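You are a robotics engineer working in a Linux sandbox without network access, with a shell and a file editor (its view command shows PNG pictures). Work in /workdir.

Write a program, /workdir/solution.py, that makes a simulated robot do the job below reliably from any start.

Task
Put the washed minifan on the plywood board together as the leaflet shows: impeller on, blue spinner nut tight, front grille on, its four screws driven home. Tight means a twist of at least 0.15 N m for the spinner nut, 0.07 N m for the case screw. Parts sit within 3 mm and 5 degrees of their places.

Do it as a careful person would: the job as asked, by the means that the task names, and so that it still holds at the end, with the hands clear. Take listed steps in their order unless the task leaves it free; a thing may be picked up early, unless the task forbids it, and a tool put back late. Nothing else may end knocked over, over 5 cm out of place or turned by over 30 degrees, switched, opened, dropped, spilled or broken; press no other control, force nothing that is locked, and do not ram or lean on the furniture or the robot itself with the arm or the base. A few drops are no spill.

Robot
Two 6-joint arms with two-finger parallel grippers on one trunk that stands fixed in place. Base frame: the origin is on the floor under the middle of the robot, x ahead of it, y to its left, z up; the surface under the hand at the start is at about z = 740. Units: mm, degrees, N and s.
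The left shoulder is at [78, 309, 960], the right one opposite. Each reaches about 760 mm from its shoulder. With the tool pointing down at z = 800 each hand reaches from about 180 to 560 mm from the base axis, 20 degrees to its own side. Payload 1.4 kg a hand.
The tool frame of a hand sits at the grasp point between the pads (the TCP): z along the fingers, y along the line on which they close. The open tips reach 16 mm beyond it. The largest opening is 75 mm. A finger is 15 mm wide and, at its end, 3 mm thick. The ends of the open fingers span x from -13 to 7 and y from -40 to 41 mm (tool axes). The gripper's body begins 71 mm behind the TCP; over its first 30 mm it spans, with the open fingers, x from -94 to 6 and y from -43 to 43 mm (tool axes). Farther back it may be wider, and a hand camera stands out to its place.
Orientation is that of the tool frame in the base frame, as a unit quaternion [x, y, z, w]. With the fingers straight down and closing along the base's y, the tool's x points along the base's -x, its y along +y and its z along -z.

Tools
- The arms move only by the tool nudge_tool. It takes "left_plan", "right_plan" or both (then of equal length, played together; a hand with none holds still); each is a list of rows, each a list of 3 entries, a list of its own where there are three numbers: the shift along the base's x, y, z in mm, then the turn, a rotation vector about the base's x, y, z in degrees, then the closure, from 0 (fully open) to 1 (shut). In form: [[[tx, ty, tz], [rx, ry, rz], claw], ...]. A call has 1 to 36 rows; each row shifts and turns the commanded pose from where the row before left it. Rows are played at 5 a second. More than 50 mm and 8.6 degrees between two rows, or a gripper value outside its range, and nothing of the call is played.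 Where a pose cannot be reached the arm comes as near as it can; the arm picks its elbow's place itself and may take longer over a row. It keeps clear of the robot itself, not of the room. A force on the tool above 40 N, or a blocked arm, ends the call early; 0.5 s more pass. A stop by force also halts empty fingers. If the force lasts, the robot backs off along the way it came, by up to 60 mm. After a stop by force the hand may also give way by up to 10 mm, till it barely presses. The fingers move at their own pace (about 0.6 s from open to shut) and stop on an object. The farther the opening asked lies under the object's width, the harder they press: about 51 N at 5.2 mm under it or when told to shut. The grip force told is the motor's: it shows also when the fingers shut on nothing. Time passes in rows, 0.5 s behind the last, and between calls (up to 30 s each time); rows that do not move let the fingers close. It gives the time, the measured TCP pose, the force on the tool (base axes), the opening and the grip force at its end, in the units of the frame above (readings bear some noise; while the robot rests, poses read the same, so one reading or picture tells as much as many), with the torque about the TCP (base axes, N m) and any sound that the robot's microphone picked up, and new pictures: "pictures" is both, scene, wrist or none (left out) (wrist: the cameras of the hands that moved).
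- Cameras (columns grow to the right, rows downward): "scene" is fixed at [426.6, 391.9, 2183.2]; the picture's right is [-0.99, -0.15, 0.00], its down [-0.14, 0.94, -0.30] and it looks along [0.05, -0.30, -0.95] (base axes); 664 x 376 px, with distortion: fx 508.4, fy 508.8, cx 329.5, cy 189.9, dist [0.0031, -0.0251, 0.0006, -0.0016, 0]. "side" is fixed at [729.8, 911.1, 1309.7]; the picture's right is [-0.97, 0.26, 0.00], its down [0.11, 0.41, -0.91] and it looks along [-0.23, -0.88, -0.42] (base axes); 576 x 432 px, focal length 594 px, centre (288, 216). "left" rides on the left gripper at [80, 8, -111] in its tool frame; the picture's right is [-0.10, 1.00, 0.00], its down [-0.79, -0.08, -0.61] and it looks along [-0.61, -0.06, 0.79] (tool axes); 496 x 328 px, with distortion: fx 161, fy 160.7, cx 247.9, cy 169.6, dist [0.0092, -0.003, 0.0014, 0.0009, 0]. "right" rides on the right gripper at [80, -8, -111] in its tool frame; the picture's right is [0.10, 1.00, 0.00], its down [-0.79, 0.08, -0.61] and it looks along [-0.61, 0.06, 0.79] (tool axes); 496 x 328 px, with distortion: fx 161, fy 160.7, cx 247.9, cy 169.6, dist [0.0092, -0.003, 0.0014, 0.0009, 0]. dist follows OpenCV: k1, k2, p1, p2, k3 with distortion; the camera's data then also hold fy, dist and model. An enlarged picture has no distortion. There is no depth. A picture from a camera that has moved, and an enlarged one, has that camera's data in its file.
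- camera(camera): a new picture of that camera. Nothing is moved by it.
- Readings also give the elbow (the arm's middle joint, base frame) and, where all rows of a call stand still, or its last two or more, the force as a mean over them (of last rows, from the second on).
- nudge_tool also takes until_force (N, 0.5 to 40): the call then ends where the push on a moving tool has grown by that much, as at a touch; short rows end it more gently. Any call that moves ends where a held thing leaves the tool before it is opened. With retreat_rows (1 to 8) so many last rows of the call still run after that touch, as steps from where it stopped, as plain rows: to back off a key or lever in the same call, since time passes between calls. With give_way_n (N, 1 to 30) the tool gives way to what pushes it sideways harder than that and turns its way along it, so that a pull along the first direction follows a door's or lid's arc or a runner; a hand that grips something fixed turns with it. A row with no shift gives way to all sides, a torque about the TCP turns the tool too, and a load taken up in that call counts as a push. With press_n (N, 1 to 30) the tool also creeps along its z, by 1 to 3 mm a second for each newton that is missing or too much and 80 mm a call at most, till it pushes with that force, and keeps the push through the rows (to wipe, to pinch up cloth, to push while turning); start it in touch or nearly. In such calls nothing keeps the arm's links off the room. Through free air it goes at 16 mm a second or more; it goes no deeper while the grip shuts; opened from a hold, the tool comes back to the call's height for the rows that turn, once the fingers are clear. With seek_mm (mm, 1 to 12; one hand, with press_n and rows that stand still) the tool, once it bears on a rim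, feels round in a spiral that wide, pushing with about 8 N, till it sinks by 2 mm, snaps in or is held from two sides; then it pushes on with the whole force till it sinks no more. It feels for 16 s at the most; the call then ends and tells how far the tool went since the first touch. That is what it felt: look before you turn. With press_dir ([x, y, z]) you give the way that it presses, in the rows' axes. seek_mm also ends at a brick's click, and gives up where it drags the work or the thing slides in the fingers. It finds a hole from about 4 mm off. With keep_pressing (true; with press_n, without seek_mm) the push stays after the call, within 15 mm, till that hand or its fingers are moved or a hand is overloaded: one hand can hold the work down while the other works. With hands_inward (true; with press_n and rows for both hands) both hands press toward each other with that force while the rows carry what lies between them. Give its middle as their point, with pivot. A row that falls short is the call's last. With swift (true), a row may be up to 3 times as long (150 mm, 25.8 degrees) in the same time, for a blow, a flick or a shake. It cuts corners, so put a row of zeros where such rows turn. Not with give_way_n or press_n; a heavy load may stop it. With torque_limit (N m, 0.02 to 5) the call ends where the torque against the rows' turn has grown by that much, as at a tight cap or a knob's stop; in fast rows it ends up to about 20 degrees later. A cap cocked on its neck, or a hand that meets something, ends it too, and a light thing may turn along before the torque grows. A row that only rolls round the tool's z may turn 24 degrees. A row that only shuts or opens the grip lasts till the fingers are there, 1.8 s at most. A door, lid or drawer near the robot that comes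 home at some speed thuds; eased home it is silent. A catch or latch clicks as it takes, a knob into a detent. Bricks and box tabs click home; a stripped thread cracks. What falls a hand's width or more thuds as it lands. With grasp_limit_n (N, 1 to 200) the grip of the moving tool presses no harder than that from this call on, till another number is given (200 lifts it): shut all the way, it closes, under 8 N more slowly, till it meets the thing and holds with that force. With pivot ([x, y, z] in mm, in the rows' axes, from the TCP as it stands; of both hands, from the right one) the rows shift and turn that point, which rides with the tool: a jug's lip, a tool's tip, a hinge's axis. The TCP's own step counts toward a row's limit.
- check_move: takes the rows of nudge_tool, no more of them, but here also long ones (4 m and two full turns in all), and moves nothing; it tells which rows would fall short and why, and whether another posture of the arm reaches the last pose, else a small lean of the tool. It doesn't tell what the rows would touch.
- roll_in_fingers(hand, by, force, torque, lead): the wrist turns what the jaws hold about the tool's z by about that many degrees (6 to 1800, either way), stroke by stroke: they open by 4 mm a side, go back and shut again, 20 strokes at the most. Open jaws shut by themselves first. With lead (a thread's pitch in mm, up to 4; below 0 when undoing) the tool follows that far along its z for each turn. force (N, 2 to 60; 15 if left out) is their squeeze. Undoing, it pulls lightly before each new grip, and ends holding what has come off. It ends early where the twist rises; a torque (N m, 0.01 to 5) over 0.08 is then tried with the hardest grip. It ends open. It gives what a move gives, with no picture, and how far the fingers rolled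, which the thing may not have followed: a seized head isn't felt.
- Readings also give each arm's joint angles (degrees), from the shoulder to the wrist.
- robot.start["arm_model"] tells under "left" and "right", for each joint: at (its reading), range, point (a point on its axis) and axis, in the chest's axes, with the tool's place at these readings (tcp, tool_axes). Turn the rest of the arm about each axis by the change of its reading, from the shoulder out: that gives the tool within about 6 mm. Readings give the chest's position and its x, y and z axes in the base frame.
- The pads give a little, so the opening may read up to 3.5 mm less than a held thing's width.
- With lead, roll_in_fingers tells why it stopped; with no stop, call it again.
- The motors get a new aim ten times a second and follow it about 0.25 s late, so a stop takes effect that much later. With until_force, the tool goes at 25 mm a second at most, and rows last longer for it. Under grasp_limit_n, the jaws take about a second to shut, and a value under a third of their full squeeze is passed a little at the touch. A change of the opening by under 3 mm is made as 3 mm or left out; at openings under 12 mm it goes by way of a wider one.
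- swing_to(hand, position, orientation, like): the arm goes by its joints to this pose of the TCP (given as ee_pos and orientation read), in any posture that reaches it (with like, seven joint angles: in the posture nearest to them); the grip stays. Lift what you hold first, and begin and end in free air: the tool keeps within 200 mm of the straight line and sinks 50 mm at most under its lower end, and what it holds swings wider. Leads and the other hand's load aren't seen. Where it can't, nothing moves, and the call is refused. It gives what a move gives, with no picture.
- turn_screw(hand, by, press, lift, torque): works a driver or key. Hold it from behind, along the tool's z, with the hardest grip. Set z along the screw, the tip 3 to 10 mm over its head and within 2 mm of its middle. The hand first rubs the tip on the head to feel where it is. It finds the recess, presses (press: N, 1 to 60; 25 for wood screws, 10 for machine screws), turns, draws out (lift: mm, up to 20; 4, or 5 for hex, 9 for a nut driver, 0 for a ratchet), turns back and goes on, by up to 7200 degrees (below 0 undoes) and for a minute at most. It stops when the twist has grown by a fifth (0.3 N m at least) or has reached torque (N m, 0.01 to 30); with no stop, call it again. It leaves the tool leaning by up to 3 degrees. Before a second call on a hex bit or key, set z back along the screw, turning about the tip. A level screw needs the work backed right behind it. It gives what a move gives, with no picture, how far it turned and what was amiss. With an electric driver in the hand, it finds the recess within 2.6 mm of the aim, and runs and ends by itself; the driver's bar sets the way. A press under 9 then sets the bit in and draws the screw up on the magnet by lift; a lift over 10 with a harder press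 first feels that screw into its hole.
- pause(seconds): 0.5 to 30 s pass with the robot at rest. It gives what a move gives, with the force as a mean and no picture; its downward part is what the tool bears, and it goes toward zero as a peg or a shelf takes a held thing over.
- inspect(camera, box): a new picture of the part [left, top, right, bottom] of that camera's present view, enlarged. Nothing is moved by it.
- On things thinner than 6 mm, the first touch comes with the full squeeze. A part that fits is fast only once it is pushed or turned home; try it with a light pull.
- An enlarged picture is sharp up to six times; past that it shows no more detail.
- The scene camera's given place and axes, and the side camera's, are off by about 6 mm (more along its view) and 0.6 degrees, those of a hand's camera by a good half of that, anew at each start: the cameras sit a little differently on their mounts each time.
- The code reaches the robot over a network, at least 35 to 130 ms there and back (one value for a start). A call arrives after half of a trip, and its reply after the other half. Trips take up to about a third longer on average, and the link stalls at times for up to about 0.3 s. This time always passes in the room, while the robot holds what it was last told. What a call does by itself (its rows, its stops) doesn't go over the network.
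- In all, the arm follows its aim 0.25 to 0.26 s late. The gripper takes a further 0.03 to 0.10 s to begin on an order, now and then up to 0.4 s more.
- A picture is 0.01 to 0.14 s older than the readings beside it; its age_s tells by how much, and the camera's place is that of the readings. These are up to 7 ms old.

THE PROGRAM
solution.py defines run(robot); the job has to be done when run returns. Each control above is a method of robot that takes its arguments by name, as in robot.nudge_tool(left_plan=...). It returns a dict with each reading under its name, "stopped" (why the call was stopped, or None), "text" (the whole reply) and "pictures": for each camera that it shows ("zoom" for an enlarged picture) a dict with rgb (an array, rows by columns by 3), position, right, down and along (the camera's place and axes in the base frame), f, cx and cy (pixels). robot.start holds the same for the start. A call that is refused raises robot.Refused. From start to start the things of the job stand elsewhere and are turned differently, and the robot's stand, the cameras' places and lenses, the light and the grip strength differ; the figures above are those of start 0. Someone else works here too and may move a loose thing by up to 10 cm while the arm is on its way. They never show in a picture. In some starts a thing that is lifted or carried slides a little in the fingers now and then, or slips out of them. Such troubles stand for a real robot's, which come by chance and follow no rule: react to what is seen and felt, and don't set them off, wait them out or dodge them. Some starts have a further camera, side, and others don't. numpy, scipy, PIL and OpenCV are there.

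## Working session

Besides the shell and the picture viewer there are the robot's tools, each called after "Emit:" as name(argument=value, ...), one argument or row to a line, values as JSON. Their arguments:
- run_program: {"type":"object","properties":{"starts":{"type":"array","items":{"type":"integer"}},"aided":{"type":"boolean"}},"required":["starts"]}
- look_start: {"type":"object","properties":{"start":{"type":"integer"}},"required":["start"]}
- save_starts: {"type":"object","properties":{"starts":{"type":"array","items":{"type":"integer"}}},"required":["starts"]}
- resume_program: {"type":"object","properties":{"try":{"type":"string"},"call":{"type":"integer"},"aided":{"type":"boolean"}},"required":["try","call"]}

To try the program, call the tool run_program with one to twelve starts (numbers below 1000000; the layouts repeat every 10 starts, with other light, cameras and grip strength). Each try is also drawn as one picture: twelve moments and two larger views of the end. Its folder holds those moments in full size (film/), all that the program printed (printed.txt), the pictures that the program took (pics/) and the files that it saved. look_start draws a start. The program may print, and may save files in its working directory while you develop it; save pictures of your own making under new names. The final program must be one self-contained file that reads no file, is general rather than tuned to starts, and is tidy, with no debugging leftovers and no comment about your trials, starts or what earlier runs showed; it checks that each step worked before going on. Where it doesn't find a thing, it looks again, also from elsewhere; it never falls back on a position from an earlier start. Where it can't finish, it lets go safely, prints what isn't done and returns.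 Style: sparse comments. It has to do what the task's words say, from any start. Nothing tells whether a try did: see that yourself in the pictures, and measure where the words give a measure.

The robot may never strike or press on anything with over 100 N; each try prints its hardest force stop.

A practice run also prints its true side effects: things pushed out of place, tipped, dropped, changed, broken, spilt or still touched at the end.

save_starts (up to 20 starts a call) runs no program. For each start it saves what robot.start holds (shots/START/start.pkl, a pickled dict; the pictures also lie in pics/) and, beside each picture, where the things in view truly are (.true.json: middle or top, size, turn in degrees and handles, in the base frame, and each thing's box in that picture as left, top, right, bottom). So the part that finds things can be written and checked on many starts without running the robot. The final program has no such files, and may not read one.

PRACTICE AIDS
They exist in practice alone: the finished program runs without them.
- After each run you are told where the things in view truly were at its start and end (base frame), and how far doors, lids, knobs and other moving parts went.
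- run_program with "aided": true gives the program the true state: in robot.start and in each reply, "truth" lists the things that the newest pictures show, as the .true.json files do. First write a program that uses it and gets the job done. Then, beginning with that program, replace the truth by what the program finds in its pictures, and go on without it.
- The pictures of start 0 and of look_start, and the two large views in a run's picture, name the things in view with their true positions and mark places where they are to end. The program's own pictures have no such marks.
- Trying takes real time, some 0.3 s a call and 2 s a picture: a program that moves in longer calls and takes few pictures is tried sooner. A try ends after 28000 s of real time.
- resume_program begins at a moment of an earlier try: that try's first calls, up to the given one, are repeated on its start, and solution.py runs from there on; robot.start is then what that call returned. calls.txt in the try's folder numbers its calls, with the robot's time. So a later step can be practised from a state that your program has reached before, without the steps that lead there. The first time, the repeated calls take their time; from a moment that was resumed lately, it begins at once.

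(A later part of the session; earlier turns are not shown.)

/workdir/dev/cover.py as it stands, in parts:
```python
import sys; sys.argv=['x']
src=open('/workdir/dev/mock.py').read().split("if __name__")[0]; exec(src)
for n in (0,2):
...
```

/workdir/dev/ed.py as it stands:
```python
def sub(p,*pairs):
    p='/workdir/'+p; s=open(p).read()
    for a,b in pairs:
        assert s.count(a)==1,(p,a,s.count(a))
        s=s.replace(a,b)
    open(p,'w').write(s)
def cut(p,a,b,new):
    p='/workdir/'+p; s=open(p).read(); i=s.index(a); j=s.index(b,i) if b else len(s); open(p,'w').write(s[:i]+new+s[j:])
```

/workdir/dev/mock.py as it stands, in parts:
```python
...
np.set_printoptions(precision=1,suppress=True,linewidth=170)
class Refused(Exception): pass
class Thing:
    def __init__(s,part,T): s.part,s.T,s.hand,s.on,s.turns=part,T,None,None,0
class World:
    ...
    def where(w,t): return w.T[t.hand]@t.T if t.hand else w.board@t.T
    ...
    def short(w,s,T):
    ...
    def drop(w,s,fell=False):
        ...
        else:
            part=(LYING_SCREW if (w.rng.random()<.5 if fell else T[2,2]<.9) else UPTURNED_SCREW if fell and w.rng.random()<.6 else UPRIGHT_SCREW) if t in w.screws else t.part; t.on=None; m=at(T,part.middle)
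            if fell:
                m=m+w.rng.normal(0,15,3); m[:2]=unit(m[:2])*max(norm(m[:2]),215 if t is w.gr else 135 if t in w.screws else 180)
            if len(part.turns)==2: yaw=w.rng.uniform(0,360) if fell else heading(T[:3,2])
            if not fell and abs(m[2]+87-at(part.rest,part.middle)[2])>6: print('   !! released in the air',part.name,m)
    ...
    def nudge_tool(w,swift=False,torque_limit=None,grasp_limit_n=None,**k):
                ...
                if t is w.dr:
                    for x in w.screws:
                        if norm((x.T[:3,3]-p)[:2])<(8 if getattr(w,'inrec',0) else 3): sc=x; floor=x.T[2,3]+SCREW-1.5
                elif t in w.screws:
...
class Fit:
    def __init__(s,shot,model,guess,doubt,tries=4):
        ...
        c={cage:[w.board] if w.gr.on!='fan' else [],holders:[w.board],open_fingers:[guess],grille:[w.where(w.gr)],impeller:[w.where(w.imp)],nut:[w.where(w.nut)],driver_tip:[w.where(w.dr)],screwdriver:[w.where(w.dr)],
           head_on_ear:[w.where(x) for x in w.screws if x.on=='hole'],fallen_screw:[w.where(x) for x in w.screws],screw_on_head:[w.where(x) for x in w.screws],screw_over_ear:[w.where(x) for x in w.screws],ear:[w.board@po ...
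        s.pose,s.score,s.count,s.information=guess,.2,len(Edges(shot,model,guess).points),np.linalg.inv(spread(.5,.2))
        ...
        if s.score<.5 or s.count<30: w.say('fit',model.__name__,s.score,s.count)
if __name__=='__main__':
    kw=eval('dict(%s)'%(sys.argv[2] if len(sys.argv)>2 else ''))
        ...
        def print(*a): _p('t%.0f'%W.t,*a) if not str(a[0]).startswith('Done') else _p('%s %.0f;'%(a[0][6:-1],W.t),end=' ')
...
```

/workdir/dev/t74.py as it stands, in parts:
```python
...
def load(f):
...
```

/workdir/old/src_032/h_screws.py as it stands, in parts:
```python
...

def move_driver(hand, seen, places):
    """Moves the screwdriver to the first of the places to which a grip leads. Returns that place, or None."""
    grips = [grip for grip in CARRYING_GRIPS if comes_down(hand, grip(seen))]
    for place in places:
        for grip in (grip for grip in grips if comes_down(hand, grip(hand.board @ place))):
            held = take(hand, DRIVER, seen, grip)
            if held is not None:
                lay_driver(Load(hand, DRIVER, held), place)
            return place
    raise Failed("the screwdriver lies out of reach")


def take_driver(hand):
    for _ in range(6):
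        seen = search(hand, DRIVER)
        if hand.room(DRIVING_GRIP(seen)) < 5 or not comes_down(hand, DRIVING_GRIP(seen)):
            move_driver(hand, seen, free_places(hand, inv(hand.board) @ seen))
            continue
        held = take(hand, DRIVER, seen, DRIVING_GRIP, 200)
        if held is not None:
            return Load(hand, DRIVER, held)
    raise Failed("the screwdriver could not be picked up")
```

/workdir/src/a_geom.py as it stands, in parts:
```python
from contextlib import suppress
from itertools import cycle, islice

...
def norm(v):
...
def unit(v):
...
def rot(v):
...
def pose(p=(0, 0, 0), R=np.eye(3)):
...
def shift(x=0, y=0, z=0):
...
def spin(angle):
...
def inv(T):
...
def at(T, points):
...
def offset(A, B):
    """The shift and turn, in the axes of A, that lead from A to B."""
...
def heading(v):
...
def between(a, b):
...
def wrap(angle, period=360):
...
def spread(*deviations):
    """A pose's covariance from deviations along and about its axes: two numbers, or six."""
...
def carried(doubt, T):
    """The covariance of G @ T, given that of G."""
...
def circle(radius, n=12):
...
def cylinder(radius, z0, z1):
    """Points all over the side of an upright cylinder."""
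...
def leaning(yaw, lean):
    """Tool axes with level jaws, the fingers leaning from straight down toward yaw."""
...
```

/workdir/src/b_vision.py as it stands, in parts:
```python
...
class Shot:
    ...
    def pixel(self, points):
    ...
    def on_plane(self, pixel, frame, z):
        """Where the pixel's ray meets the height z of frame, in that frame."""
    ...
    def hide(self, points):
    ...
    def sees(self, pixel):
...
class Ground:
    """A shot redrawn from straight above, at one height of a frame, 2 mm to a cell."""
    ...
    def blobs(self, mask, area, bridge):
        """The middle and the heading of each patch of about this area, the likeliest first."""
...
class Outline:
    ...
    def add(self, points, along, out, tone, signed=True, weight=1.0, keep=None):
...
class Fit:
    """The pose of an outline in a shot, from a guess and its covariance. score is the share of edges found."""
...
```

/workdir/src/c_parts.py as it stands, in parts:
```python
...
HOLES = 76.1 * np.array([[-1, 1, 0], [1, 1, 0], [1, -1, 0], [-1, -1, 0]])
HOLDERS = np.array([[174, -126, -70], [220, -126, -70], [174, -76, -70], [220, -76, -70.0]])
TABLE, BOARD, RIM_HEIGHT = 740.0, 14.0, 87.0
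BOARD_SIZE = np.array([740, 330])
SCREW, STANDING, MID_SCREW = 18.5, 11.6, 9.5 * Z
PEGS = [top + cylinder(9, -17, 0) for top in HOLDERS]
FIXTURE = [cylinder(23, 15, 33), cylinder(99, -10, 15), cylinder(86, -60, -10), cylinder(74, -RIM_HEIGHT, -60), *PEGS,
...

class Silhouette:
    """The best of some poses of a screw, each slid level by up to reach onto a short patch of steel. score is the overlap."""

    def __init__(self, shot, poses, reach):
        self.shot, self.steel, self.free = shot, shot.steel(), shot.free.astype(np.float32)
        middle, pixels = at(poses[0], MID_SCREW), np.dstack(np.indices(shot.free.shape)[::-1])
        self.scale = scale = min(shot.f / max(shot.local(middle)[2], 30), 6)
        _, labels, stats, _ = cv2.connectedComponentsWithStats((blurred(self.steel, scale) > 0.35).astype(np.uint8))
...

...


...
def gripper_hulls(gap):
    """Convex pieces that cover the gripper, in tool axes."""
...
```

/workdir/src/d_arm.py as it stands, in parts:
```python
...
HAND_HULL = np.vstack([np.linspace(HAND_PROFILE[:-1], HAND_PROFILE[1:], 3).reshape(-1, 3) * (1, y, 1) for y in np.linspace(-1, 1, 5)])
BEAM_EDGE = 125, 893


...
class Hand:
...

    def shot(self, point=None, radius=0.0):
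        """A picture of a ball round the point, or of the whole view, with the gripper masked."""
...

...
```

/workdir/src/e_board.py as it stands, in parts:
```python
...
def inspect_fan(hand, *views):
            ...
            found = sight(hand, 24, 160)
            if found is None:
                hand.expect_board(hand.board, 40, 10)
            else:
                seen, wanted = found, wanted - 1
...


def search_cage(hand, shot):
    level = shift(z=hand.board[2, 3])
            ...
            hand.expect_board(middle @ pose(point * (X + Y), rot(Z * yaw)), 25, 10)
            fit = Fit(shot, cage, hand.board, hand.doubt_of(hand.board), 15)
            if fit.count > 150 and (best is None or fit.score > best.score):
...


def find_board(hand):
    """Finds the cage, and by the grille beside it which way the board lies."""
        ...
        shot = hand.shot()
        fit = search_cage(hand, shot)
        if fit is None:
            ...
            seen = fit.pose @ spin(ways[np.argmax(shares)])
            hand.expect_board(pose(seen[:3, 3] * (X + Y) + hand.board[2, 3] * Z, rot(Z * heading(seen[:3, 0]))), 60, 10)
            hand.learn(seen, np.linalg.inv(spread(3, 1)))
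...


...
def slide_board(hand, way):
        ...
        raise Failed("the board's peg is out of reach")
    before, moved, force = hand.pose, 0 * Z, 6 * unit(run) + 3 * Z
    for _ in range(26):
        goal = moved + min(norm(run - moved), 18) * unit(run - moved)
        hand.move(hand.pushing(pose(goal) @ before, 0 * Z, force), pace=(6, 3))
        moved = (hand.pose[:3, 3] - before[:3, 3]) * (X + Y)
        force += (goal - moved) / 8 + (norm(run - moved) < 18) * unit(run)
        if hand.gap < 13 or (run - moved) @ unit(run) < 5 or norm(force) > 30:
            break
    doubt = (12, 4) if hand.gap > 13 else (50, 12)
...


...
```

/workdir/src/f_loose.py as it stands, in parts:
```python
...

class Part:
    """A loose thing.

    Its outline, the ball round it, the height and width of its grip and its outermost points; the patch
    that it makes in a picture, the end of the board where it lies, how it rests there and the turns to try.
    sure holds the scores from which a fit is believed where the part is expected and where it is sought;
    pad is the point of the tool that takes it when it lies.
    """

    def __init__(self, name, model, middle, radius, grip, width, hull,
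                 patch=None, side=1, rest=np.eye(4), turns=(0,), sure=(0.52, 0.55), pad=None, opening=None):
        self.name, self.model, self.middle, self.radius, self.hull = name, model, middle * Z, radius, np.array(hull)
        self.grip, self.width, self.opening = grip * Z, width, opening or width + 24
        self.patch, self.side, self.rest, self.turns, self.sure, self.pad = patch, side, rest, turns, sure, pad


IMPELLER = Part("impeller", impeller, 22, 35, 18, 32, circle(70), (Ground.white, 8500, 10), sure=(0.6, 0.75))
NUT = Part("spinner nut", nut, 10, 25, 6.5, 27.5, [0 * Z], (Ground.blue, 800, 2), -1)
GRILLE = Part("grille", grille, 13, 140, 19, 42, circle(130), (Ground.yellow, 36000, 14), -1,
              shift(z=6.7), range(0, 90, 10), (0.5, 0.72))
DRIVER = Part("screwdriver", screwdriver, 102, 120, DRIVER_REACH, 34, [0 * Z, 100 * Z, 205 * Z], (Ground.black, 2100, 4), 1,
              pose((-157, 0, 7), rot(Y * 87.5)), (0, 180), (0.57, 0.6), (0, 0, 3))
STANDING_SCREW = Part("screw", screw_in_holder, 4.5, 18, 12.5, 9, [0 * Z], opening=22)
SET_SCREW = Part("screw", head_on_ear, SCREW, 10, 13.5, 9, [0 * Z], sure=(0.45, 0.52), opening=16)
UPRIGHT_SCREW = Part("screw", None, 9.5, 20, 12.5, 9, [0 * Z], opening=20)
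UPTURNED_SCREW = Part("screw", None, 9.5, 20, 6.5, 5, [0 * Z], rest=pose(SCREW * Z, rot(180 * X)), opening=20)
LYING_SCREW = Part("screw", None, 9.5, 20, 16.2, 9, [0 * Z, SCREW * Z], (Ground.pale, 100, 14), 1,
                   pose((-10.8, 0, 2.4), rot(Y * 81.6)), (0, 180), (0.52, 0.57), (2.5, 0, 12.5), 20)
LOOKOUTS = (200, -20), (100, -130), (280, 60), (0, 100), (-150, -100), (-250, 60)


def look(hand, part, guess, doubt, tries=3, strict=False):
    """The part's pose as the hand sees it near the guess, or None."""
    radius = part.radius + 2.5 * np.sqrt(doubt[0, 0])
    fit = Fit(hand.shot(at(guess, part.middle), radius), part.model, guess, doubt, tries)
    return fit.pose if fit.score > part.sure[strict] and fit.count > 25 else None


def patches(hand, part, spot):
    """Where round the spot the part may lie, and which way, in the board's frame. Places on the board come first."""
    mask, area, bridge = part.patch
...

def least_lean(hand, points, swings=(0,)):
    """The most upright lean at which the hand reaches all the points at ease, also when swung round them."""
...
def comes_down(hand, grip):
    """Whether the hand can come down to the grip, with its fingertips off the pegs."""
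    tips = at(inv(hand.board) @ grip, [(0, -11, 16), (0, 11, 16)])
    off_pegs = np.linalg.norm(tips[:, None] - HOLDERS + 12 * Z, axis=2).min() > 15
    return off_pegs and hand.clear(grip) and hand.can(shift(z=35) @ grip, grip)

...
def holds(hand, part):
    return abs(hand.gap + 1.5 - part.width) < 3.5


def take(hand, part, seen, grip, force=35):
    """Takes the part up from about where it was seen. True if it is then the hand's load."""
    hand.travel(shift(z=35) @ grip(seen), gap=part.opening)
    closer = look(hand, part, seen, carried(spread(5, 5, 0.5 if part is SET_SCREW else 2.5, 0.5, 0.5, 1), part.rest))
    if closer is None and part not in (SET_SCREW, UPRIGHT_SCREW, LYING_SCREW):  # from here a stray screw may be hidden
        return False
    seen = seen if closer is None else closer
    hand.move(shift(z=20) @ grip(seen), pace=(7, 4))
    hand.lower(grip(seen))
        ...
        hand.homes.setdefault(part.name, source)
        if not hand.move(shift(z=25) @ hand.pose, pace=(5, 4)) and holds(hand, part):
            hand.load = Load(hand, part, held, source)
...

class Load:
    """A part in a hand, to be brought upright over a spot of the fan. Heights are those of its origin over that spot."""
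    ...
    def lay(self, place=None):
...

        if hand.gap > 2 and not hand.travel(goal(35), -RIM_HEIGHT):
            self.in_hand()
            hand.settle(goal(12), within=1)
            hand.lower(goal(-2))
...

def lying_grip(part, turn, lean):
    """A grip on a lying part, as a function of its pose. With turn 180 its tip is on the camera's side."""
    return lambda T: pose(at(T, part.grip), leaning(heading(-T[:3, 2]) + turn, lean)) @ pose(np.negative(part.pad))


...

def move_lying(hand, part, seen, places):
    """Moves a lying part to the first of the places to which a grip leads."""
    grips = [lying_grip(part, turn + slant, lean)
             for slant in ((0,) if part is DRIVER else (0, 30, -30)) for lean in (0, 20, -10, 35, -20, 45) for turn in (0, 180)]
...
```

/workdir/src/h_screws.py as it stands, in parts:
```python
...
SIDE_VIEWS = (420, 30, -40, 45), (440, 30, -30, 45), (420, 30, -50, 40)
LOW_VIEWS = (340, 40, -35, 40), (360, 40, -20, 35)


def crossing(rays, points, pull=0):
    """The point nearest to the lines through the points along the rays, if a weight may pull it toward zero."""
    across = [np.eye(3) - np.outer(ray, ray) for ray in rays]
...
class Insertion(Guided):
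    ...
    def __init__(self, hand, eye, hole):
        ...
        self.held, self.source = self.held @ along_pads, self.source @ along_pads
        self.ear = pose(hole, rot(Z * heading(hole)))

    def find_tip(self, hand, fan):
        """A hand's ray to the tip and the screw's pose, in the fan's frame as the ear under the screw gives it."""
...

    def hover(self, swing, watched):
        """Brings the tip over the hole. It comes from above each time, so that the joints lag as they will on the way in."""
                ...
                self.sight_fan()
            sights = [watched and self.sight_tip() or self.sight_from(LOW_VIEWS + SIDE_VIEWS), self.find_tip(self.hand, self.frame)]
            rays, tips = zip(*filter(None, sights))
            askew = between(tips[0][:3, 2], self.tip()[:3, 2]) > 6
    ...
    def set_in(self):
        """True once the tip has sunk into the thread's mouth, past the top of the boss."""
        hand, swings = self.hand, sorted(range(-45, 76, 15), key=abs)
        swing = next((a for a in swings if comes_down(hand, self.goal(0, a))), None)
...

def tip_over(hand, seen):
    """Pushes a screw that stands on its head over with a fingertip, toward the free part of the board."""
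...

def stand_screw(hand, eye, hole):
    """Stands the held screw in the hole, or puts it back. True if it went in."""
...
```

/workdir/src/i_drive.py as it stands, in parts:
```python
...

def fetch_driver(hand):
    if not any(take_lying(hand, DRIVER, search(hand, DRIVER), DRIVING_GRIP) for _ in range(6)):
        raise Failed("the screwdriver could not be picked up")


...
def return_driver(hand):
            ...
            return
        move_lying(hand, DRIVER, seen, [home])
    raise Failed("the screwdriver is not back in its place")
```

View /workdir/v/a.png

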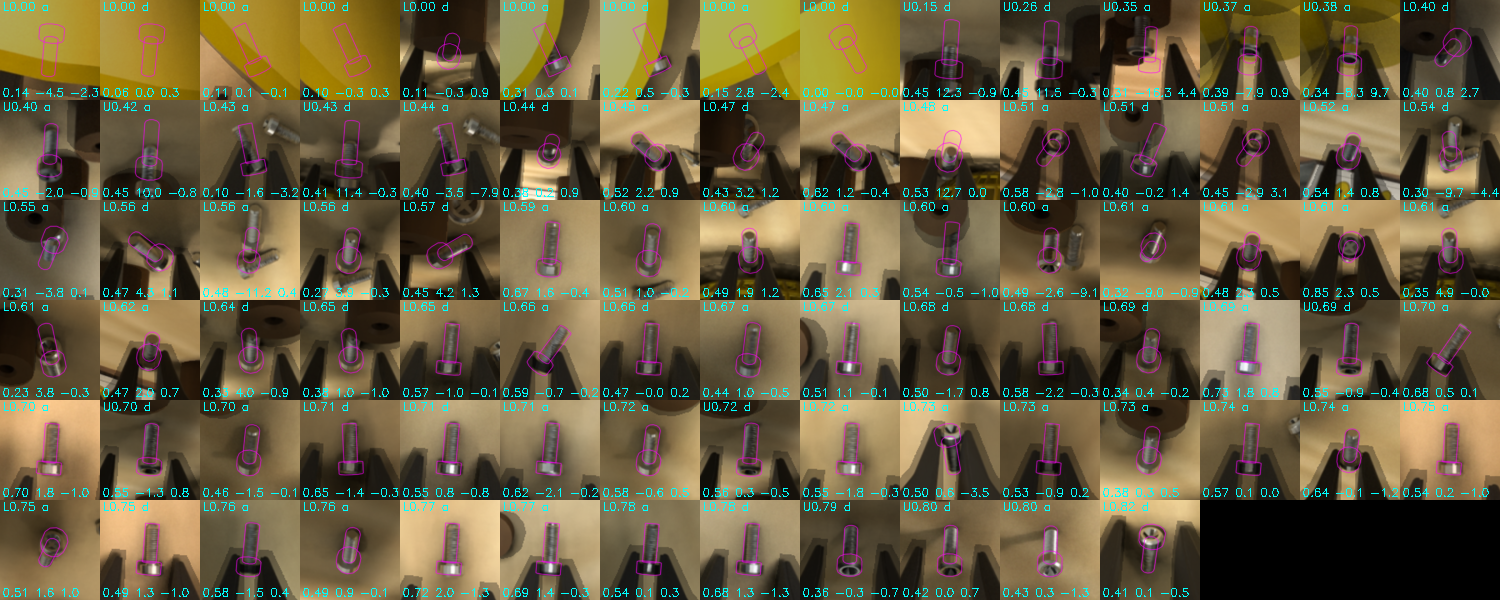

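```bash
cd /workdir && grep -h -B1 "DROPPED screw" runs/040_*/log.txt | grep -o "gap [0-9.-]*" | sort | uniq -c | sort -rn | head -8; cat > /tmp/e4.py <<'EOF'
exec(open('/workdir/dev/ed.py').read())
sub('src/a_geom.py',("from itertools import cycle, islice","from itertools import cycle, islice, product"))
# ---- arm
sub('src/d_arm.py',('''BEAM_EDGE = 125, 893
''','''CAMERA_HULL = np.vstack([HAND_PROFILE[:3] * (1, y, 1) - z * Z for y in (-1, 1) for z in (0, 30)])
BEAM_EDGE = 125, 893
'''),
('''    def shot(self, point=None, radius=0.0):''','''    def leeway(self, poses, gap, solids):
        """About how far the gripper and its camera stay from some solids on the board at these poses."""
        points = np.vstack([at(inv(T) @ self.board, solid) for T in poses for solid in solids])
        pieces = (ConvexHull(piece).equations for piece in (*gripper_hulls(gap), CAMERA_HULL))
        return min((points @ planes[:, :3].T + planes[:, 3]).max(1).min() for planes in pieces)

    def shot(self, point=None, radius=0.0):'''))
# ---- board
sub('src/e_board.py',('''            if found is None:
                hand.expect_board(hand.board, 40, 10)
''','''            if found is None:
                find_again(hand)
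'''),
('def search_cage(hand, shot):','def search_fan(hand, shot):'),
('fit = Fit(shot, cage, hand.board, hand.doubt_of(hand.board), 15)','fit = Fit(shot, hand.fan, hand.board, hand.doubt_of(hand.board), 15)'),
('''def find_board(hand):''','''def levelled(hand, seen):
    return pose(seen[:3, 3] * (X + Y) + hand.board[2, 3] * Z, rot(Z * heading(seen[:3, 0])))


def find_again(hand):
    """Looks over the whole view for a fan that is not where it was."""
    board, fit = hand.board, search_fan(hand, hand.shot())
    if fit is not None:
        turn = offset(fit.pose, board)[5]
        board = levelled(hand, fit.pose @ spin(turn - wrap(turn, 90)))
    hand.expect_board(board, 40, 10)


def find_board(hand):'''),
('fit = search_cage(hand, shot)','fit = search_fan(hand, shot)'),
('hand.expect_board(pose(seen[:3, 3] * (X + Y) + hand.board[2, 3] * Z, rot(Z * heading(seen[:3, 0]))), 60, 10)','hand.expect_board(levelled(hand, seen), 60, 10)'),
('''        hand.move(hand.pushing(pose(goal) @ before, 0 * Z, force), pace=(6, 3))
        moved = (hand.pose[:3, 3] - before[:3, 3]) * (X + Y)
        force += (goal - moved) / 8 + (norm(run - moved) < 18) * unit(run)
        if hand.gap < 13 or (run - moved) @ unit(run) < 5 or norm(force) > 30:
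''','''        relief = 0.35 * max((goal - moved) @ outward, 0) * Z  # an arm that is held back from stretching bears down
        hand.move(hand.pushing(pose(goal) @ before, 0 * Z, force + relief), pace=(6, 3))
        if hand.gap < 13:
            break
        moved = (hand.pose[:3, 3] - before[:3, 3]) * (X + Y)
        force += (goal - moved) / 8 + (norm(run - moved) < 18) * unit(run)
        if (run - moved) @ unit(run) < 5 or norm(force) > 30:
'''),
('''6 * unit(run) + 3 * Z
''','''6 * unit(run) + 3 * Z
    outward = unit((before[:3, 3] - hand.base) * (X + Y))
'''))
# ---- loose
cut('src/f_loose.py','class Part:','def least_lean','''class Part:
    """A loose thing.

    Its outline (None for a screw that is told by its silhouette), the ball round it, the height and width
    of its grip and its outermost points; the patch that it makes in a picture, the end of the board where
    it lies, how it rests there and the turns to try. sure holds the scores from which a fit is believed
    where the part is expected and where it is sought; pad is the point of the tool that takes it when it
    lies, and play tells how far the width in the fingers may differ.
    """

    def __init__(self, name, model, middle, radius, grip, width, hull,
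                 patch=None, side=1, rest=np.eye(4), turns=(0,), sure=(0.52, 0.55), pad=None, opening=None, play=3.5):
        self.name, self.model, self.middle, self.radius, self.hull = name, model, middle * Z, radius, np.array(hull)
        self.grip, self.width, self.opening, self.play = grip * Z, width, opening or width + 24, play
        self.patch, self.side, self.rest, self.turns, self.sure, self.pad = patch, side, rest, turns, sure, pad


IMPELLER = Part("impeller", impeller, 22, 35, 18, 32, circle(70), (Ground.white, 8500, 10), sure=(0.6, 0.75))
NUT = Part("spinner nut", nut, 10, 25, 6.5, 27.5, [0 * Z], (Ground.blue, 800, 2), -1)
GRILLE = Part("grille", grille, 13, 140, 19, 42, circle(130), (Ground.yellow, 36000, 14), -1,
              shift(z=6.7), range(0, 90, 10), (0.5, 0.72))
DRIVER = Part("screwdriver", screwdriver, 102, 120, DRIVER_REACH, 34, [0 * Z, 100 * Z, 205 * Z], (Ground.black, 2100, 4), 1,
              pose((-157, 0, 7), rot(Y * 87.5)), (0, 180), (0.57, 0.6), (0, 0, 3))
ON_ITS_SIDE, ON_ITS_HEAD = pose((-10.8, 0, 2.4), rot(Y * 81.6)), pose(SCREW * Z, rot(180 * X))
STANDING_SCREW = Part("screw", screw_in_holder, 4.5, 18, 12.5, 9, [0 * Z], opening=22)
SET_SCREW = Part("screw", head_on_ear, SCREW, 10, 13.5, 9, [0 * Z], sure=(0.45, 0.52), opening=16)
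UPRIGHT_SCREW = Part("screw", None, 9.5, 10, 12.5, 9, [0 * Z], opening=20)
LYING_SCREW = Part("screw", None, 9.5, 10, 16.2, 9, [0 * Z, SCREW * Z], rest=ON_ITS_SIDE, pad=(2.5, 0, 12.5), opening=20)
STRAY_SCREW = Part("screw", None, 9.5, 10, 14, 11, [0 * Z, SCREW * Z], rest=ON_ITS_SIDE, pad=(2.5, 0, 12.5), opening=26, play=8.9)
LOOKOUTS = (200, -20), (100, -130), (280, 60), (0, 100), (-150, -100), (-250, 60)


def silhouette(hand, poses, reach):
    shot = hand.shot(at(poses[0], MID_SCREW), 55)
    for solid in FIXTURE:
        shot.hide(at(hand.board, solid))
    return Silhouette(shot, poses, reach)


def look(hand, part, guess, doubt, tries=3, strict=False):
    """The part's pose as the hand sees it near the guess, or None."""
    middle = at(guess, part.middle)
    if part.model is None:
        fit = silhouette(hand, [pose(middle) @ spin(a) @ pose(-middle) @ guess for a in (0, -7, 7, -14, 14)], 14)
        return fit.pose if fit.score > part.sure[strict] else None
    fit = Fit(hand.shot(middle, part.radius + 2.5 * np.sqrt(doubt[0, 0])), part.model, guess, doubt, tries)
    return fit.pose if fit.score > part.sure[strict] and fit.count > 25 else None


def ground_under(point):
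    """The height of the board or the table at a point of the board's frame."""
    return -RIM_HEIGHT - BOARD * (abs(point[:2]) > BOARD_SIZE / 2).any()


def patches(hand, part):
    """Where in view the part may lie, and which way, in the board's frame. Places on the board come first."""
    (mask, area, bridge), shot, height = part.patch, hand.shot(), at(part.rest, part.middle)[2]
    for centre, radius in zip([0 * Z, *HOLES], (102, 29, 29, 29, 29)):
        shot.hide(at(hand.board, centre + cylinder(radius, -40, 15)))
    ground, found = Ground(shot, hand.board, height - RIM_HEIGHT, 450, 280), []
    for point, way in islice(ground.blobs(mask(ground), area, bridge), 3):
        x, y, _ = shot.on_plane(shot.pixel(at(hand.board, point)), hand.board, ground_under(point) + height)
        found.append(shift(x, y, ground_under(point)) @ spin(way))
    return sorted(found, key=lambda T: -T[2, 3])


def search(hand, part):
    """Looks over the board and the table for the part, then from close by whether it is there."""
    doubt = carried(spread(*2 * [min(part.radius / 3, 12)], 2, 0.6, 0.6, 12 if len(part.turns) > 1 else 0.1), part.rest)
    for x, y in LOOKOUTS:
        for place in patches(hand, part) if look_from(hand, at(hand.board, (part.side * x, y, -RIM_HEIGHT)), 380, 5) else ():
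            point = at(hand.board @ place, at(part.rest, part.middle) * Z)
            if not look_from(hand, point, 280, 5):
                continue
            shot = hand.shot(point, 1.2 * part.radius + 30)
            fits = [Fit(shot, part.model, hand.board @ place @ spin(a) @ part.rest, doubt, 9) for a in part.turns]
            fit = max(fits, key=lambda fit: fit.score)
            if fit.score > part.sure[1] and fit.count > 30:
                return fit.pose
    raise Failed(f"the {part.name} was not found")


''')
sub('src/f_loose.py',('''    tips = at(inv(hand.board) @ grip, [(0, -11, 16), (0, 11, 16)])
    off_pegs = np.linalg.norm(tips[:, None] - HOLDERS + 12 * Z, axis=2).min() > 15
    return off_pegs and hand.clear(grip) and hand.can(shift(z=35) @ grip, grip)''','''    return hand.clear(grip) and hand.leeway([grip], 20, PEGS) > 1.5 and hand.can(shift(z=35) @ grip, grip)'''),
("with its fingertips off the pegs","with its fingers off the pegs"),
("part.width) < 3.5","part.width) < part.play"),
('''def take(hand, part, seen, grip, force=35):
    """Takes the part up from about where it was seen. True if it is then the hand's load."""
    hand.travel(shift(z=35) @ grip(seen), gap=part.opening)
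''','''def seize(hand, part, seen, grip, force, back):
    """Closes in on the part from this direction and draws it off that way. True if it is then the hand's load."""
'''),
('''part not in (SET_SCREW, UPRIGHT_SCREW, LYING_SCREW):  # from here a stray screw may be hidden''','''part.model and part is not SET_SCREW:  # from here a stray screw may be hidden'''),
("hand.move(shift(z=20) @ grip(seen), pace=(7, 4))","hand.move(pose(20 * back) @ grip(seen), pace=(7, 4))"),
("hand.move(shift(z=25) @ hand.pose, pace=(5, 4))","hand.move(pose(25 * back) @ hand.pose, pace=(5, 4))"),
('''class Load:''','''def take(hand, part, seen, grip, force=35):
    """Takes the part up from about where it was seen. True if it is then the hand's load."""
    hand.travel(shift(z=35) @ grip(seen), gap=part.opening)
    return seize(hand, part, seen, grip, force, Z)


class Load:'''),
('''        if hand.gap > 2 and not hand.travel(goal(35), -RIM_HEIGHT):
            self.in_hand()
''','''        if hand.gap > 0.6 and not hand.travel(goal(35), -RIM_HEIGHT):
            if self.part.model:
                self.in_hand()
'''),
('''def lying_grip(part, turn, lean):
    """A grip on a lying part, as a function of its pose. With turn 180 its tip is on the camera's side."""
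    return lambda T: pose(at(T, part.grip), leaning(heading(-T[:3, 2]) + turn, lean)) @ pose(np.negative(part.pad))
''','''def level_grip(part, yaw, lean):
    return lambda T: pose(at(T, part.grip), leaning(yaw, lean)) @ pose(np.negative(part.pad))


def lying_grip(part, turn, lean):
    """A grip on a lying part, as a function of its pose. With turn 180 its tip is on the camera's side."""
    return lambda T: level_grip(part, heading(-T[:3, 2]) + turn, lean)(T)
'''))
cut('src/f_loose.py','\n\ndef move_lying',None,'')
# ---- screws
sub('src/h_screws.py',('''        self.ear = pose(hole, rot(Z * heading(hole)))
''','''        self.ear = pose(hole, rot(Z * heading(hole)))
        self.flat = (inv(self.held) @ hand.mount)[2, 3] < 20
'''),
('''    def hover(self, swing, watched):''','''    def sights(self, watched):
        """The tip as both cameras see it. A hand that lies flat cannot see the ear, and the eye then looks twice."""
        if not self.flat:
            return [watched and self.sight_tip() or self.sight_from(LOW_VIEWS + SIDE_VIEWS), self.find_tip(self.hand, self.frame)]
        sights = [self.sight_from(LOW_VIEWS + SIDE_VIEWS)]
        with suppress(Failed):
            sights.append(self.sight_from(FRONT_VIEWS))
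        return sights

    def hover(self, swing, watched):'''),
('''            sights = [watched and self.sight_tip() or self.sight_from(LOW_VIEWS + SIDE_VIEWS), self.find_tip(self.hand, self.frame)]
            rays, tips = zip(*filter(None, sights))''','''            rays, tips = zip(*filter(None, self.sights(watched)))'''),
("sorted(range(-45, 76, 15), key=abs)","sorted(range(-45, 76, 15), key=lambda a: abs(a - 35 * self.flat))"),
('''LOW_VIEWS = (340, 40, -35, 40), (360, 40, -20, 35)
''','''LOW_VIEWS = (340, 40, -35, 40), (360, 40, -20, 35)
SCREW_LOOKOUTS = (190, -70), (60, -170), (190, 80), (320, -170), (-160, -110), (-160, 80)
SCREW_RESTS = [spin(a) @ ON_ITS_SIDE for a in range(0, 360, 15)] + [np.eye(4), ON_ITS_HEAD]
SETTING_GRIP = lying_grip(LYING_SCREW, 180, -18)
'''))
cut('src/h_screws.py','def tip_over','def stand_screw','''def screw_near(hand, point, reach):
    """The best fit of a screw that lies or stands near a point of the board's frame, and its middle in that frame."""
    fit = silhouette(hand, [hand.board @ shift(*point[:2], ground_under(point)) @ T for T in SCREW_RESTS], reach)
    return fit, at(inv(hand.board) @ fit.pose, MID_SCREW)


def steel_round(hand, x, y):
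    """Looks over the ground round a spot, tile by tile. Returns the places that look like a screw, the likeliest first."""
    if not look_from(hand, at(hand.board, (x, y, -RIM_HEIGHT)), 360, 5):
        return []
    sight(hand)
    found = [screw_near(hand, np.add((x, y), tile), 80) for tile in product((-80, 0, 80), repeat=2)]
    found = [screw_near(hand, point, 16) for fit, point in found if fit.score > 0.5]
    points = [point for fit, point in sorted(found, key=lambda item: -item[0].score) if fit.score > 0.53]
    return [p for k, p in enumerate(points) if all(norm(p - other) > 10 for other in points[:k])]


def fallen_screws(hand):
    """Yields each screw on the board or the table that a closer look confirms."""
    for point in (point for spot in SCREW_LOOKOUTS for point in steel_round(hand, *spot)):
        for view in ((280, 5, 0), (280, 20, 35), (280, 20, -35)):
            if look_from(hand, at(hand.board, point), *view):
                sight(hand)
                fit, _ = screw_near(hand, point, 20)
                if fit.score > 0.56:
                    yield fit.pose
                    break


def stray_grips(hand, seen):
    """The yaw, lean and opening of each grip that gets at a fallen screw: roomy and square ones first, but not always the same."""
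    grips = []
    for yaw, lean in product(heading(seen[:3, 2]) + np.arange(0, 360, 15), range(-30, 46, 15)):
        T = level_grip(STRAY_SCREW, yaw, lean)(seen)
        askew, way_in = abs(T[:3, 1] @ seen[:3, 2]), [T @ shift(z=-back) for back in (110, 70, 45, 25, 10, 0)]
        if askew < 0.9 and hand.room(T) > 2:
            opening = 20 + 14 * askew
            leeway = hand.leeway([shift(z=35) @ way_in[0], *way_in], opening, FIXTURE)
            if leeway > 0:
                grips.append((5 * askew ** 2 + abs(lean + 10) / 20 - min(leeway, 5) + np.random.normal(0, 0.4), yaw, lean, opening))
    return [grip[1:] for grip in sorted(grips)]


def lay_handy(hand, seen, lean):
    """Lays a fallen screw on free wood with its head about ahead. One that stood is leant over till it topples."""
    if abs(seen[2, 2]) < 0.7:
        grip = lying_grip(STRAY_SCREW, 180 * (hand.load.held[0, 2] < 0), lean)
    else:
        grip = lying_grip(STRAY_SCREW, *((180, 45) if lean < 8 else (0, -30)))
    handy = shift(230, 15, -RIM_HEIGHT) @ spin(90) @ ON_ITS_SIDE
    place = next(free_places(hand, STRAY_SCREW, grip, handy), handy)
    hand.load = Load(hand, STRAY_SCREW, inv(grip(place)) @ place, place)
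    hand.load.lay()


def move_screw(hand, seen):
    """Takes a fallen screw by any grip, coming in along the fingers, and lays it handier. False if that fails."""
    for yaw, lean, opening in stray_grips(hand, seen):
        grip = level_grip(STRAY_SCREW, yaw, lean)
        far, near = (grip(seen) @ shift(z=-back) for back in (110, 35))
        if hand.can(far, grip(seen)):
            hand.travel(far, gap=opening)
            taken = not hand.move(near, pace=(12, 4), rest=1) and seize(hand, STRAY_SCREW, seen, grip, 200, -far[:3, 2])
            hand.move(far, pace=(10, 4))
            if taken:
                lay_handy(hand, seen, lean)
            return taken
    return False


def take_fallen(hand, seen, hole):
    """Takes a fallen screw so that it can be stood in the hole, or else lays it handier for that. False if neither works."""
    grip = seen[2, 2] > 0.7 and upright_grip(hand, UPRIGHT_SCREW, seen, at(hand.board, hole), least=26)
    if grip:
        return take(hand, UPRIGHT_SCREW, seen, grip, 200)
    if abs(seen[2, 2]) < 0.7 and hand.room(SETTING_GRIP(seen)) > 5 and comes_down(hand, SETTING_GRIP(seen)):
        return take(hand, LYING_SCREW, seen, SETTING_GRIP, 200)
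    return move_screw(hand, seen)


def fetch_screw(hand, holders, hole):
    """Takes a screw from the next holder that has one, or else one that has fallen."""
    for holder in islice(holders, 2 * len(HOLDERS)):
        if take_standing(hand, STANDING_SCREW, hand.board @ pose(holder + (STANDING - SCREW) * Z), hole):
            return
    for _ in range(5):
        if not any(take_fallen(hand, seen, hole) for seen in fallen_screws(hand)) or hand.load:
            break
    if not hand.load:
        raise Failed("a fallen screw could not be picked up")


''')
# ---- driver
sub('src/i_drive.py',('''def fetch_driver(hand):
    if not any(take_lying(hand, DRIVER, search(hand, DRIVER), DRIVING_GRIP) for _ in range(6)):
        raise Failed("the screwdriver could not be picked up")
''','''def move_driver(hand, seen, places):
    """Moves the screwdriver to the first of the places to which a grip leads."""
    grips = [lying_grip(DRIVER, turn, lean) for lean in (0, 20, -10, 35, -20, 45) for turn in (0, 180)]
    grips = sorted((grip for grip in grips if comes_down(hand, grip(seen))), key=lambda grip: off_trunk(grip(seen)) < 30)
    for place in places if grips else ():
        for grip in (grip for grip in grips if comes_down(hand, grip(hand.board @ place))):
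            if take(hand, DRIVER, seen, grip):
                hand.load.lay(place)
            return
    raise Failed("the screwdriver lies out of reach")


def fetch_driver(hand):
    """Takes the screwdriver firmly by the grip for driving, after laying it handier for that if need be."""
    for _ in range(6):
        seen = search(hand, DRIVER)
        if hand.room(DRIVING_GRIP(seen)) <= 5 or not comes_down(hand, DRIVING_GRIP(seen)):
            move_driver(hand, seen, free_places(hand, DRIVER, DRIVING_GRIP, inv(hand.board) @ seen))
        elif take(hand, DRIVER, seen, DRIVING_GRIP, 200):
            return
    raise Failed("the screwdriver could not be picked up")
'''),("move_lying(hand, DRIVER, seen, [home])","move_driver(hand, seen, [home])"))
EOF
python3 /tmp/e4.py; python3 dev/names.py
```

```text
     63 gap 0.0
unused local step in slopes
unused local zero in slopes
unused local radius in circle
unused local ring in cylinder
unused local g in lambda
unused local b in lambda
unused local g in lambda
unused local gap in gripper_hulls
unused local solids in leeway
unused local ground in find_board
unused local doubt in search
unused local shot in search
unused local place in upright_grip
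unused local pose_at in arc
unused local point in screw_near
unused local proud in find_heads
unused local play in put_screws
longest line 136
```

```bash
cd /workdir && cat > /tmp/e5.py <<'EOF'
exec(open('/workdir/dev/ed.py').read())
sub('dev/mock.py',("fallen_screw:[w.where(x) for x in w.screws],screw_on_head:[w.where(x) for x in w.screws],",""),
("class Refused(Exception): pass","class Refused(Exception): pass\nUPTURNED_SCREW=Part('screw',None,9.5,10,6.5,5,[0*Z],rest=ON_ITS_HEAD)"),
("else T[2,2]<.9) else UPTURNED_SCREW if fell and w.rng.random()<.6 else","else abs(T[2,2])<.8) else UPTURNED_SCREW if (w.rng.random()<.6 if fell else T[2,2]<0) else"),
("135 if t in w.screws","90 if t in w.screws"),
("if len(part.turns)==2:","if part in(LYING_SCREW,DRIVER):"),
("if __name__=='__main__':","""class Silhouette:
    def __init__(s,shot,poses,reach):
        s.score,s.pose=0,poses[0]; w=W
        for x in w.screws:
            T=w.where(x); m=at(T,MID_SCREW)
            if not x.on and not x.hand and norm((m-at(poses[0],MID_SCREW))[:2])<reach and shot.sees(shot.pixel(m)) and min(between(T[:3,2],P[:3,2]) for P in poses)<20 and w.rng.random()>=w.blind: s.score,s.pose=.75,T
if __name__=='__main__':"""))
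cut('dev/mock.py',"            for x in w.screws:\n                q=at(inv(cmd)@w.where(x),2*Z)","            want=75","")
EOF
python3 /tmp/e5.py; (OMP_NUM_THREADS=1 timeout 560 python3 dev/mock.py "range(0,5)" "slip=.3,catch=.1,blind=.03" > /tmp/m1.txt 2>&1 &  OMP_NUM_THREADS=1 timeout 560 python3 dev/mock.py "range(5,10)" "slip=.3,catch=.1,blind=.03" > /tmp/m2.txt 2>&1; wait); cat /tmp/m1.txt /tmp/m2.txt | cut -c1-330
```

```text
== start 0
board in reach 46; impeller on 162; spinner nut tight 372; grille on 428; screws in 680; screws driven home 2009; left hand empty 2009; left hand clear 2010; right hand empty 2023; board back 2085; screwdriver back 2091; right hand clear 2095; 
  sim 2095 s, 1505 calls, 353 pics, cpu 38 board [-1.8  0.5  0.   0.   0.  -0. ] driver [-0.  -1.8 -0.4] [-41.0, -11.0, 0.0, -80.0, -8.5, -8.5, -8.5, -8.5]
== start 1
board in reach 43; impeller on 123; spinner nut tight 329; grille on 365; t1153 Not done: screws in (1 of the screws could not be stood in the holes).
t1153 Not done: screws driven home.
left hand empty 1153; left hand clear 1154; right hand empty 1154; board back 1176; screwdriver back 1176; right hand clear 1181; 
  sim 1181 s, 1177 calls, 561 pics, cpu 31 board [-0.1 -0.1  0.   0.   0.   0. ] driver [-0.  -0.1 -0.1] [-41.0, -11.0, 0.0, -80.0, -4.2, -4.2, -4.2, -84.6]
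== start 2
board in reach 43; impeller on 194; spinner nut tight 447; grille on 493; screws in 682; screws driven home 2049; left hand empty 2049; left hand clear 2050; right hand empty 2066; board back 2130; screwdriver back 2136; right hand clear 2139; 
  sim 2139 s, 1502 calls, 340 pics, cpu 37 board [-0.   0.1  0.   0.   0.  -0.1] driver [ 0.  -0.   0.3] [-41.0, -11.0, 0.0, -80.0, -8.5, -8.5, -8.5, -8.5]
== start 3
board in reach 51; impeller on 90; spinner nut tight 292; grille on 327; screws in 905; screws driven home 2266; left hand empty 2266; left hand clear 2267; right hand empty 2284; board back 2356; screwdriver back 2362; right hand clear 2366; 
  sim 2366 s, 1817 calls, 508 pics, cpu 52 board [-1.4  1.   0.   0.   0.  -0. ] driver [-0.  -1.4 -1. ] [-41.0, -11.0, 0.0, -80.0, -8.5, -8.5, -8.5, -8.5]
== start 4
board in reach 43; impeller on 94; spinner nut tight 299; grille on 345; screws in 547; screws driven home 1868; left hand empty 1868; left hand clear 1869; right hand empty 1882; board back 1946; screwdriver back 1952; right hand clear 1956; 
  sim 1956 s, 1387 calls, 313 pics, cpu 33 board [-0.1 -0.   0.   0.   0.   0.1] driver [-0.  -0.1 -0.3] [-41.0, -11.0, 0.0, -80.0, -8.5, -8.5, -8.5, -8.5]
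== start 5
board in reach 42; impeller on 91; spinner nut tight 298; grille on 377; t1295 Not done: screws in (1 of the screws could not be stood in the holes).
t1295 Not done: screws driven home.
left hand empty 1295; left hand clear 1297; right hand empty 1297; board back 1320; screwdriver back 1320; right hand clear 1325; 
  sim 1325 s, 1371 calls, 674 pics, cpu 55 board [-0.1 -0.1  0.   0.   0.   0.1] driver [-0.  -0.1 -0.2] [-41.0, -11.0, 0.0, -80.0, -4.2, -4.2, -84.6, -4.2]
== start 6
board in reach 45; impeller on 103; spinner nut tight 332; grille on 367; screws in 542; screws driven home 1968; left hand empty 1968; left hand clear 1970; right hand empty 1987; board back 2053; screwdriver back 2059; right hand clear 2062; 
  sim 2062 s, 1464 calls, 322 pics, cpu 37 board [-1.4  1.2  0.   0.   0.  -0. ] driver [-0.  -1.4 -1.1] [-41.0, -11.0, 0.0, -80.0, -8.5, -8.5, -8.5, -8.5]
== start 7
board in reach 46; impeller on 105; spinner nut tight 314; grille on 360; t1053 Not done: screws in (1 of the screws could not be stood in the holes).
t1053 Not done: screws driven home.
left hand empty 1053; left hand clear 1055; right hand empty 1055; board back 1079; screwdriver back 1079; right hand clear 1083; 
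  sim 1083 s, 1101 calls, 540 pics, cpu 40 board [-1.4  1.3  0.   0.   0.  -0. ] driver [-0.1 -1.5 -1.3] [-41.0, -11.0, 0.0, -80.0, -4.2, -68.5, -4.2, -4.2]
== start 8
board in reach 41; t75 Not done: impeller on (the impeller lies out of reach).
t75 Not done: spinner nut tight.
t75 Not done: grille on.
t75 Not done: screws in.
t75 Not done: screws driven home.
left hand empty 75; left hand clear 77; right hand empty 77; board back 101; screwdriver back 101; right hand clear 106; 
  sim 106 s, 85 calls, 18 pics, cpu 7 board [-1.7  1.   0.   0.   0.  -0. ] driver [-0.  -1.7 -1. ] [-87.0, -87.0, -80.3, -80.0, -76.9, -76.9, -76.9, -76.9]
== start 9
board in reach 47; impeller on 116; spinner nut tight 330; grille on 367; screws in 888; screws driven home 2421; left hand empty 2421; left hand clear 2422; right hand empty 2437; board back 2505; screwdriver back 2511; right hand clear 2515; 
  sim 2515 s, 1884 calls, 484 pics, cpu 50 board [-0.1  0.   0.   0.   0.  -0.1] driver [ 0.  -0.1  0.4] [-41.0, -11.0, 0.0, -80.0, -8.5, -8.5, -8.5, -8.5]
```

```bash
cd /workdir && (OMP_NUM_THREADS=1 timeout 560 python3 dev/mock.py "(1,5,7,8)" "slip=.3,catch=.1,blind=.03,verbose=True" 2>&1 | grep -v " fit " | grep -E "start|fell|released screw None|out of" | cut -c1-120 > /tmp/m1.txt &
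cat > dev/cover.py <<'EOF'
import sys; sys.argv=['x']
src=open('/workdir/dev/mock.py').read().split("if __name__")[0]; exec(src)
for n in (1,):
    W=World(n); L,R=Hand(W,'left'),Hand(W,'right'); draw_board(L,R); R.fan=grille
    R.can=lambda *g: min(map(R.room,g))>=2 and not any(W.short('right',T) for T in g)
    print(n)
    for y in range(90,-201,-30):
        row=''
        for x in range(-60,261,30):
            if np.hypot(x,y)<84 or np.linalg.norm(abs(np.array([x,y]))-76.1)<24 or np.linalg.norm(HOLDERS[:,:2]-(x,y),axis=1).min()<15: row+='  #'; continue
            ok=0
            for a in range(0,180,45):
                seen=R.board@shift(x,y,-87-14*(abs(y)>165))@spin(a)@ON_ITS_SIDE
                ok+=any(R.can(T@shift(z=-110),T) for T in (level_grip(STRAY_SCREW,yaw,lean)(seen) for yaw,lean,_ in stray_grips(R,seen)))
            row+='%3d'%ok
        print('%4d'%y,row,flush=True)
EOF
time OMP_NUM_THREADS=1 timeout 570 python3 dev/cover.py; wait); cat /tmp/m1.txt
```

```text
1
  90   #  0  0  0  #  #  4  4  4  4  4
  60   #  #  #  #  #  #  4  4  4  4  4
  30   #  #  #  #  #  0  4  4  4  4  4
   0   #  #  #  #  #  0  4  4  4  4  4
 -30   #  #  #  #  #  0  4  4  4  4  4
 -60   #  #  #  #  #  #  4  4  4  4  4
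 -90   #  3  3  3  #  #  4  4  4  4  4
-120   4  4  4  4  4  4  4  4  #  #  4
-150   4  4  4  4  4  4  4  4  4  4  4
-180   4  4  4  4  4  4  4  4  4  4  4
== start 1
t61   t61 fell impeller None [161.8  78.9 -87. ]
t383   t383 fell screw None [104.4 -45.2 -68.5]
t472   t472 fell screw None [ 58.5 -56.4 -84.6]
t492   t492 fell screw None [  0.8 -94.8 -84.6]
t549   t549 fell screw None [133.9 -49.2 -84.6]
t584   t584 fell screw None [ 86.2 -89.4 -84.6]
t626   t626 released screw None [233.6   6.1 -84.6]
== start 5
t327   t327 fell grille None [-185.6 -108.5  -80.3]
t399   t399 fell screw None [ 96.1 -18.8 -84.6]
t496   t496 fell screw None [193.1 -81.8 -68.5]
t560   t560 fell screw None [247.6 -57.7 -84.6]
t610   t610 released screw None [230.1   5.9 -84.6]
t646   t646 fell screw None [178.   54.8 -84.6]
t709   t709 fell screw None [192.8  66.  -84.6]
t746   t746 fell screw None [211.2  53.  -84.6]
== start 7
t379   t379 fell screw None [ 82.4  -4.9 -84.6]
t480   t480 fell screw None [ 73.8 -51.6 -68.5]
t547   t547 released screw None [210.4 -23.3 -84.6]
== start 8
t62   t62 fell impeller None [-137.4 -116.3  -87. ]
t75 Not done: impeller on (the impeller lies out of reach).
real	4m25.138s
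user	6m31.663s
sys	0m0.712s
```

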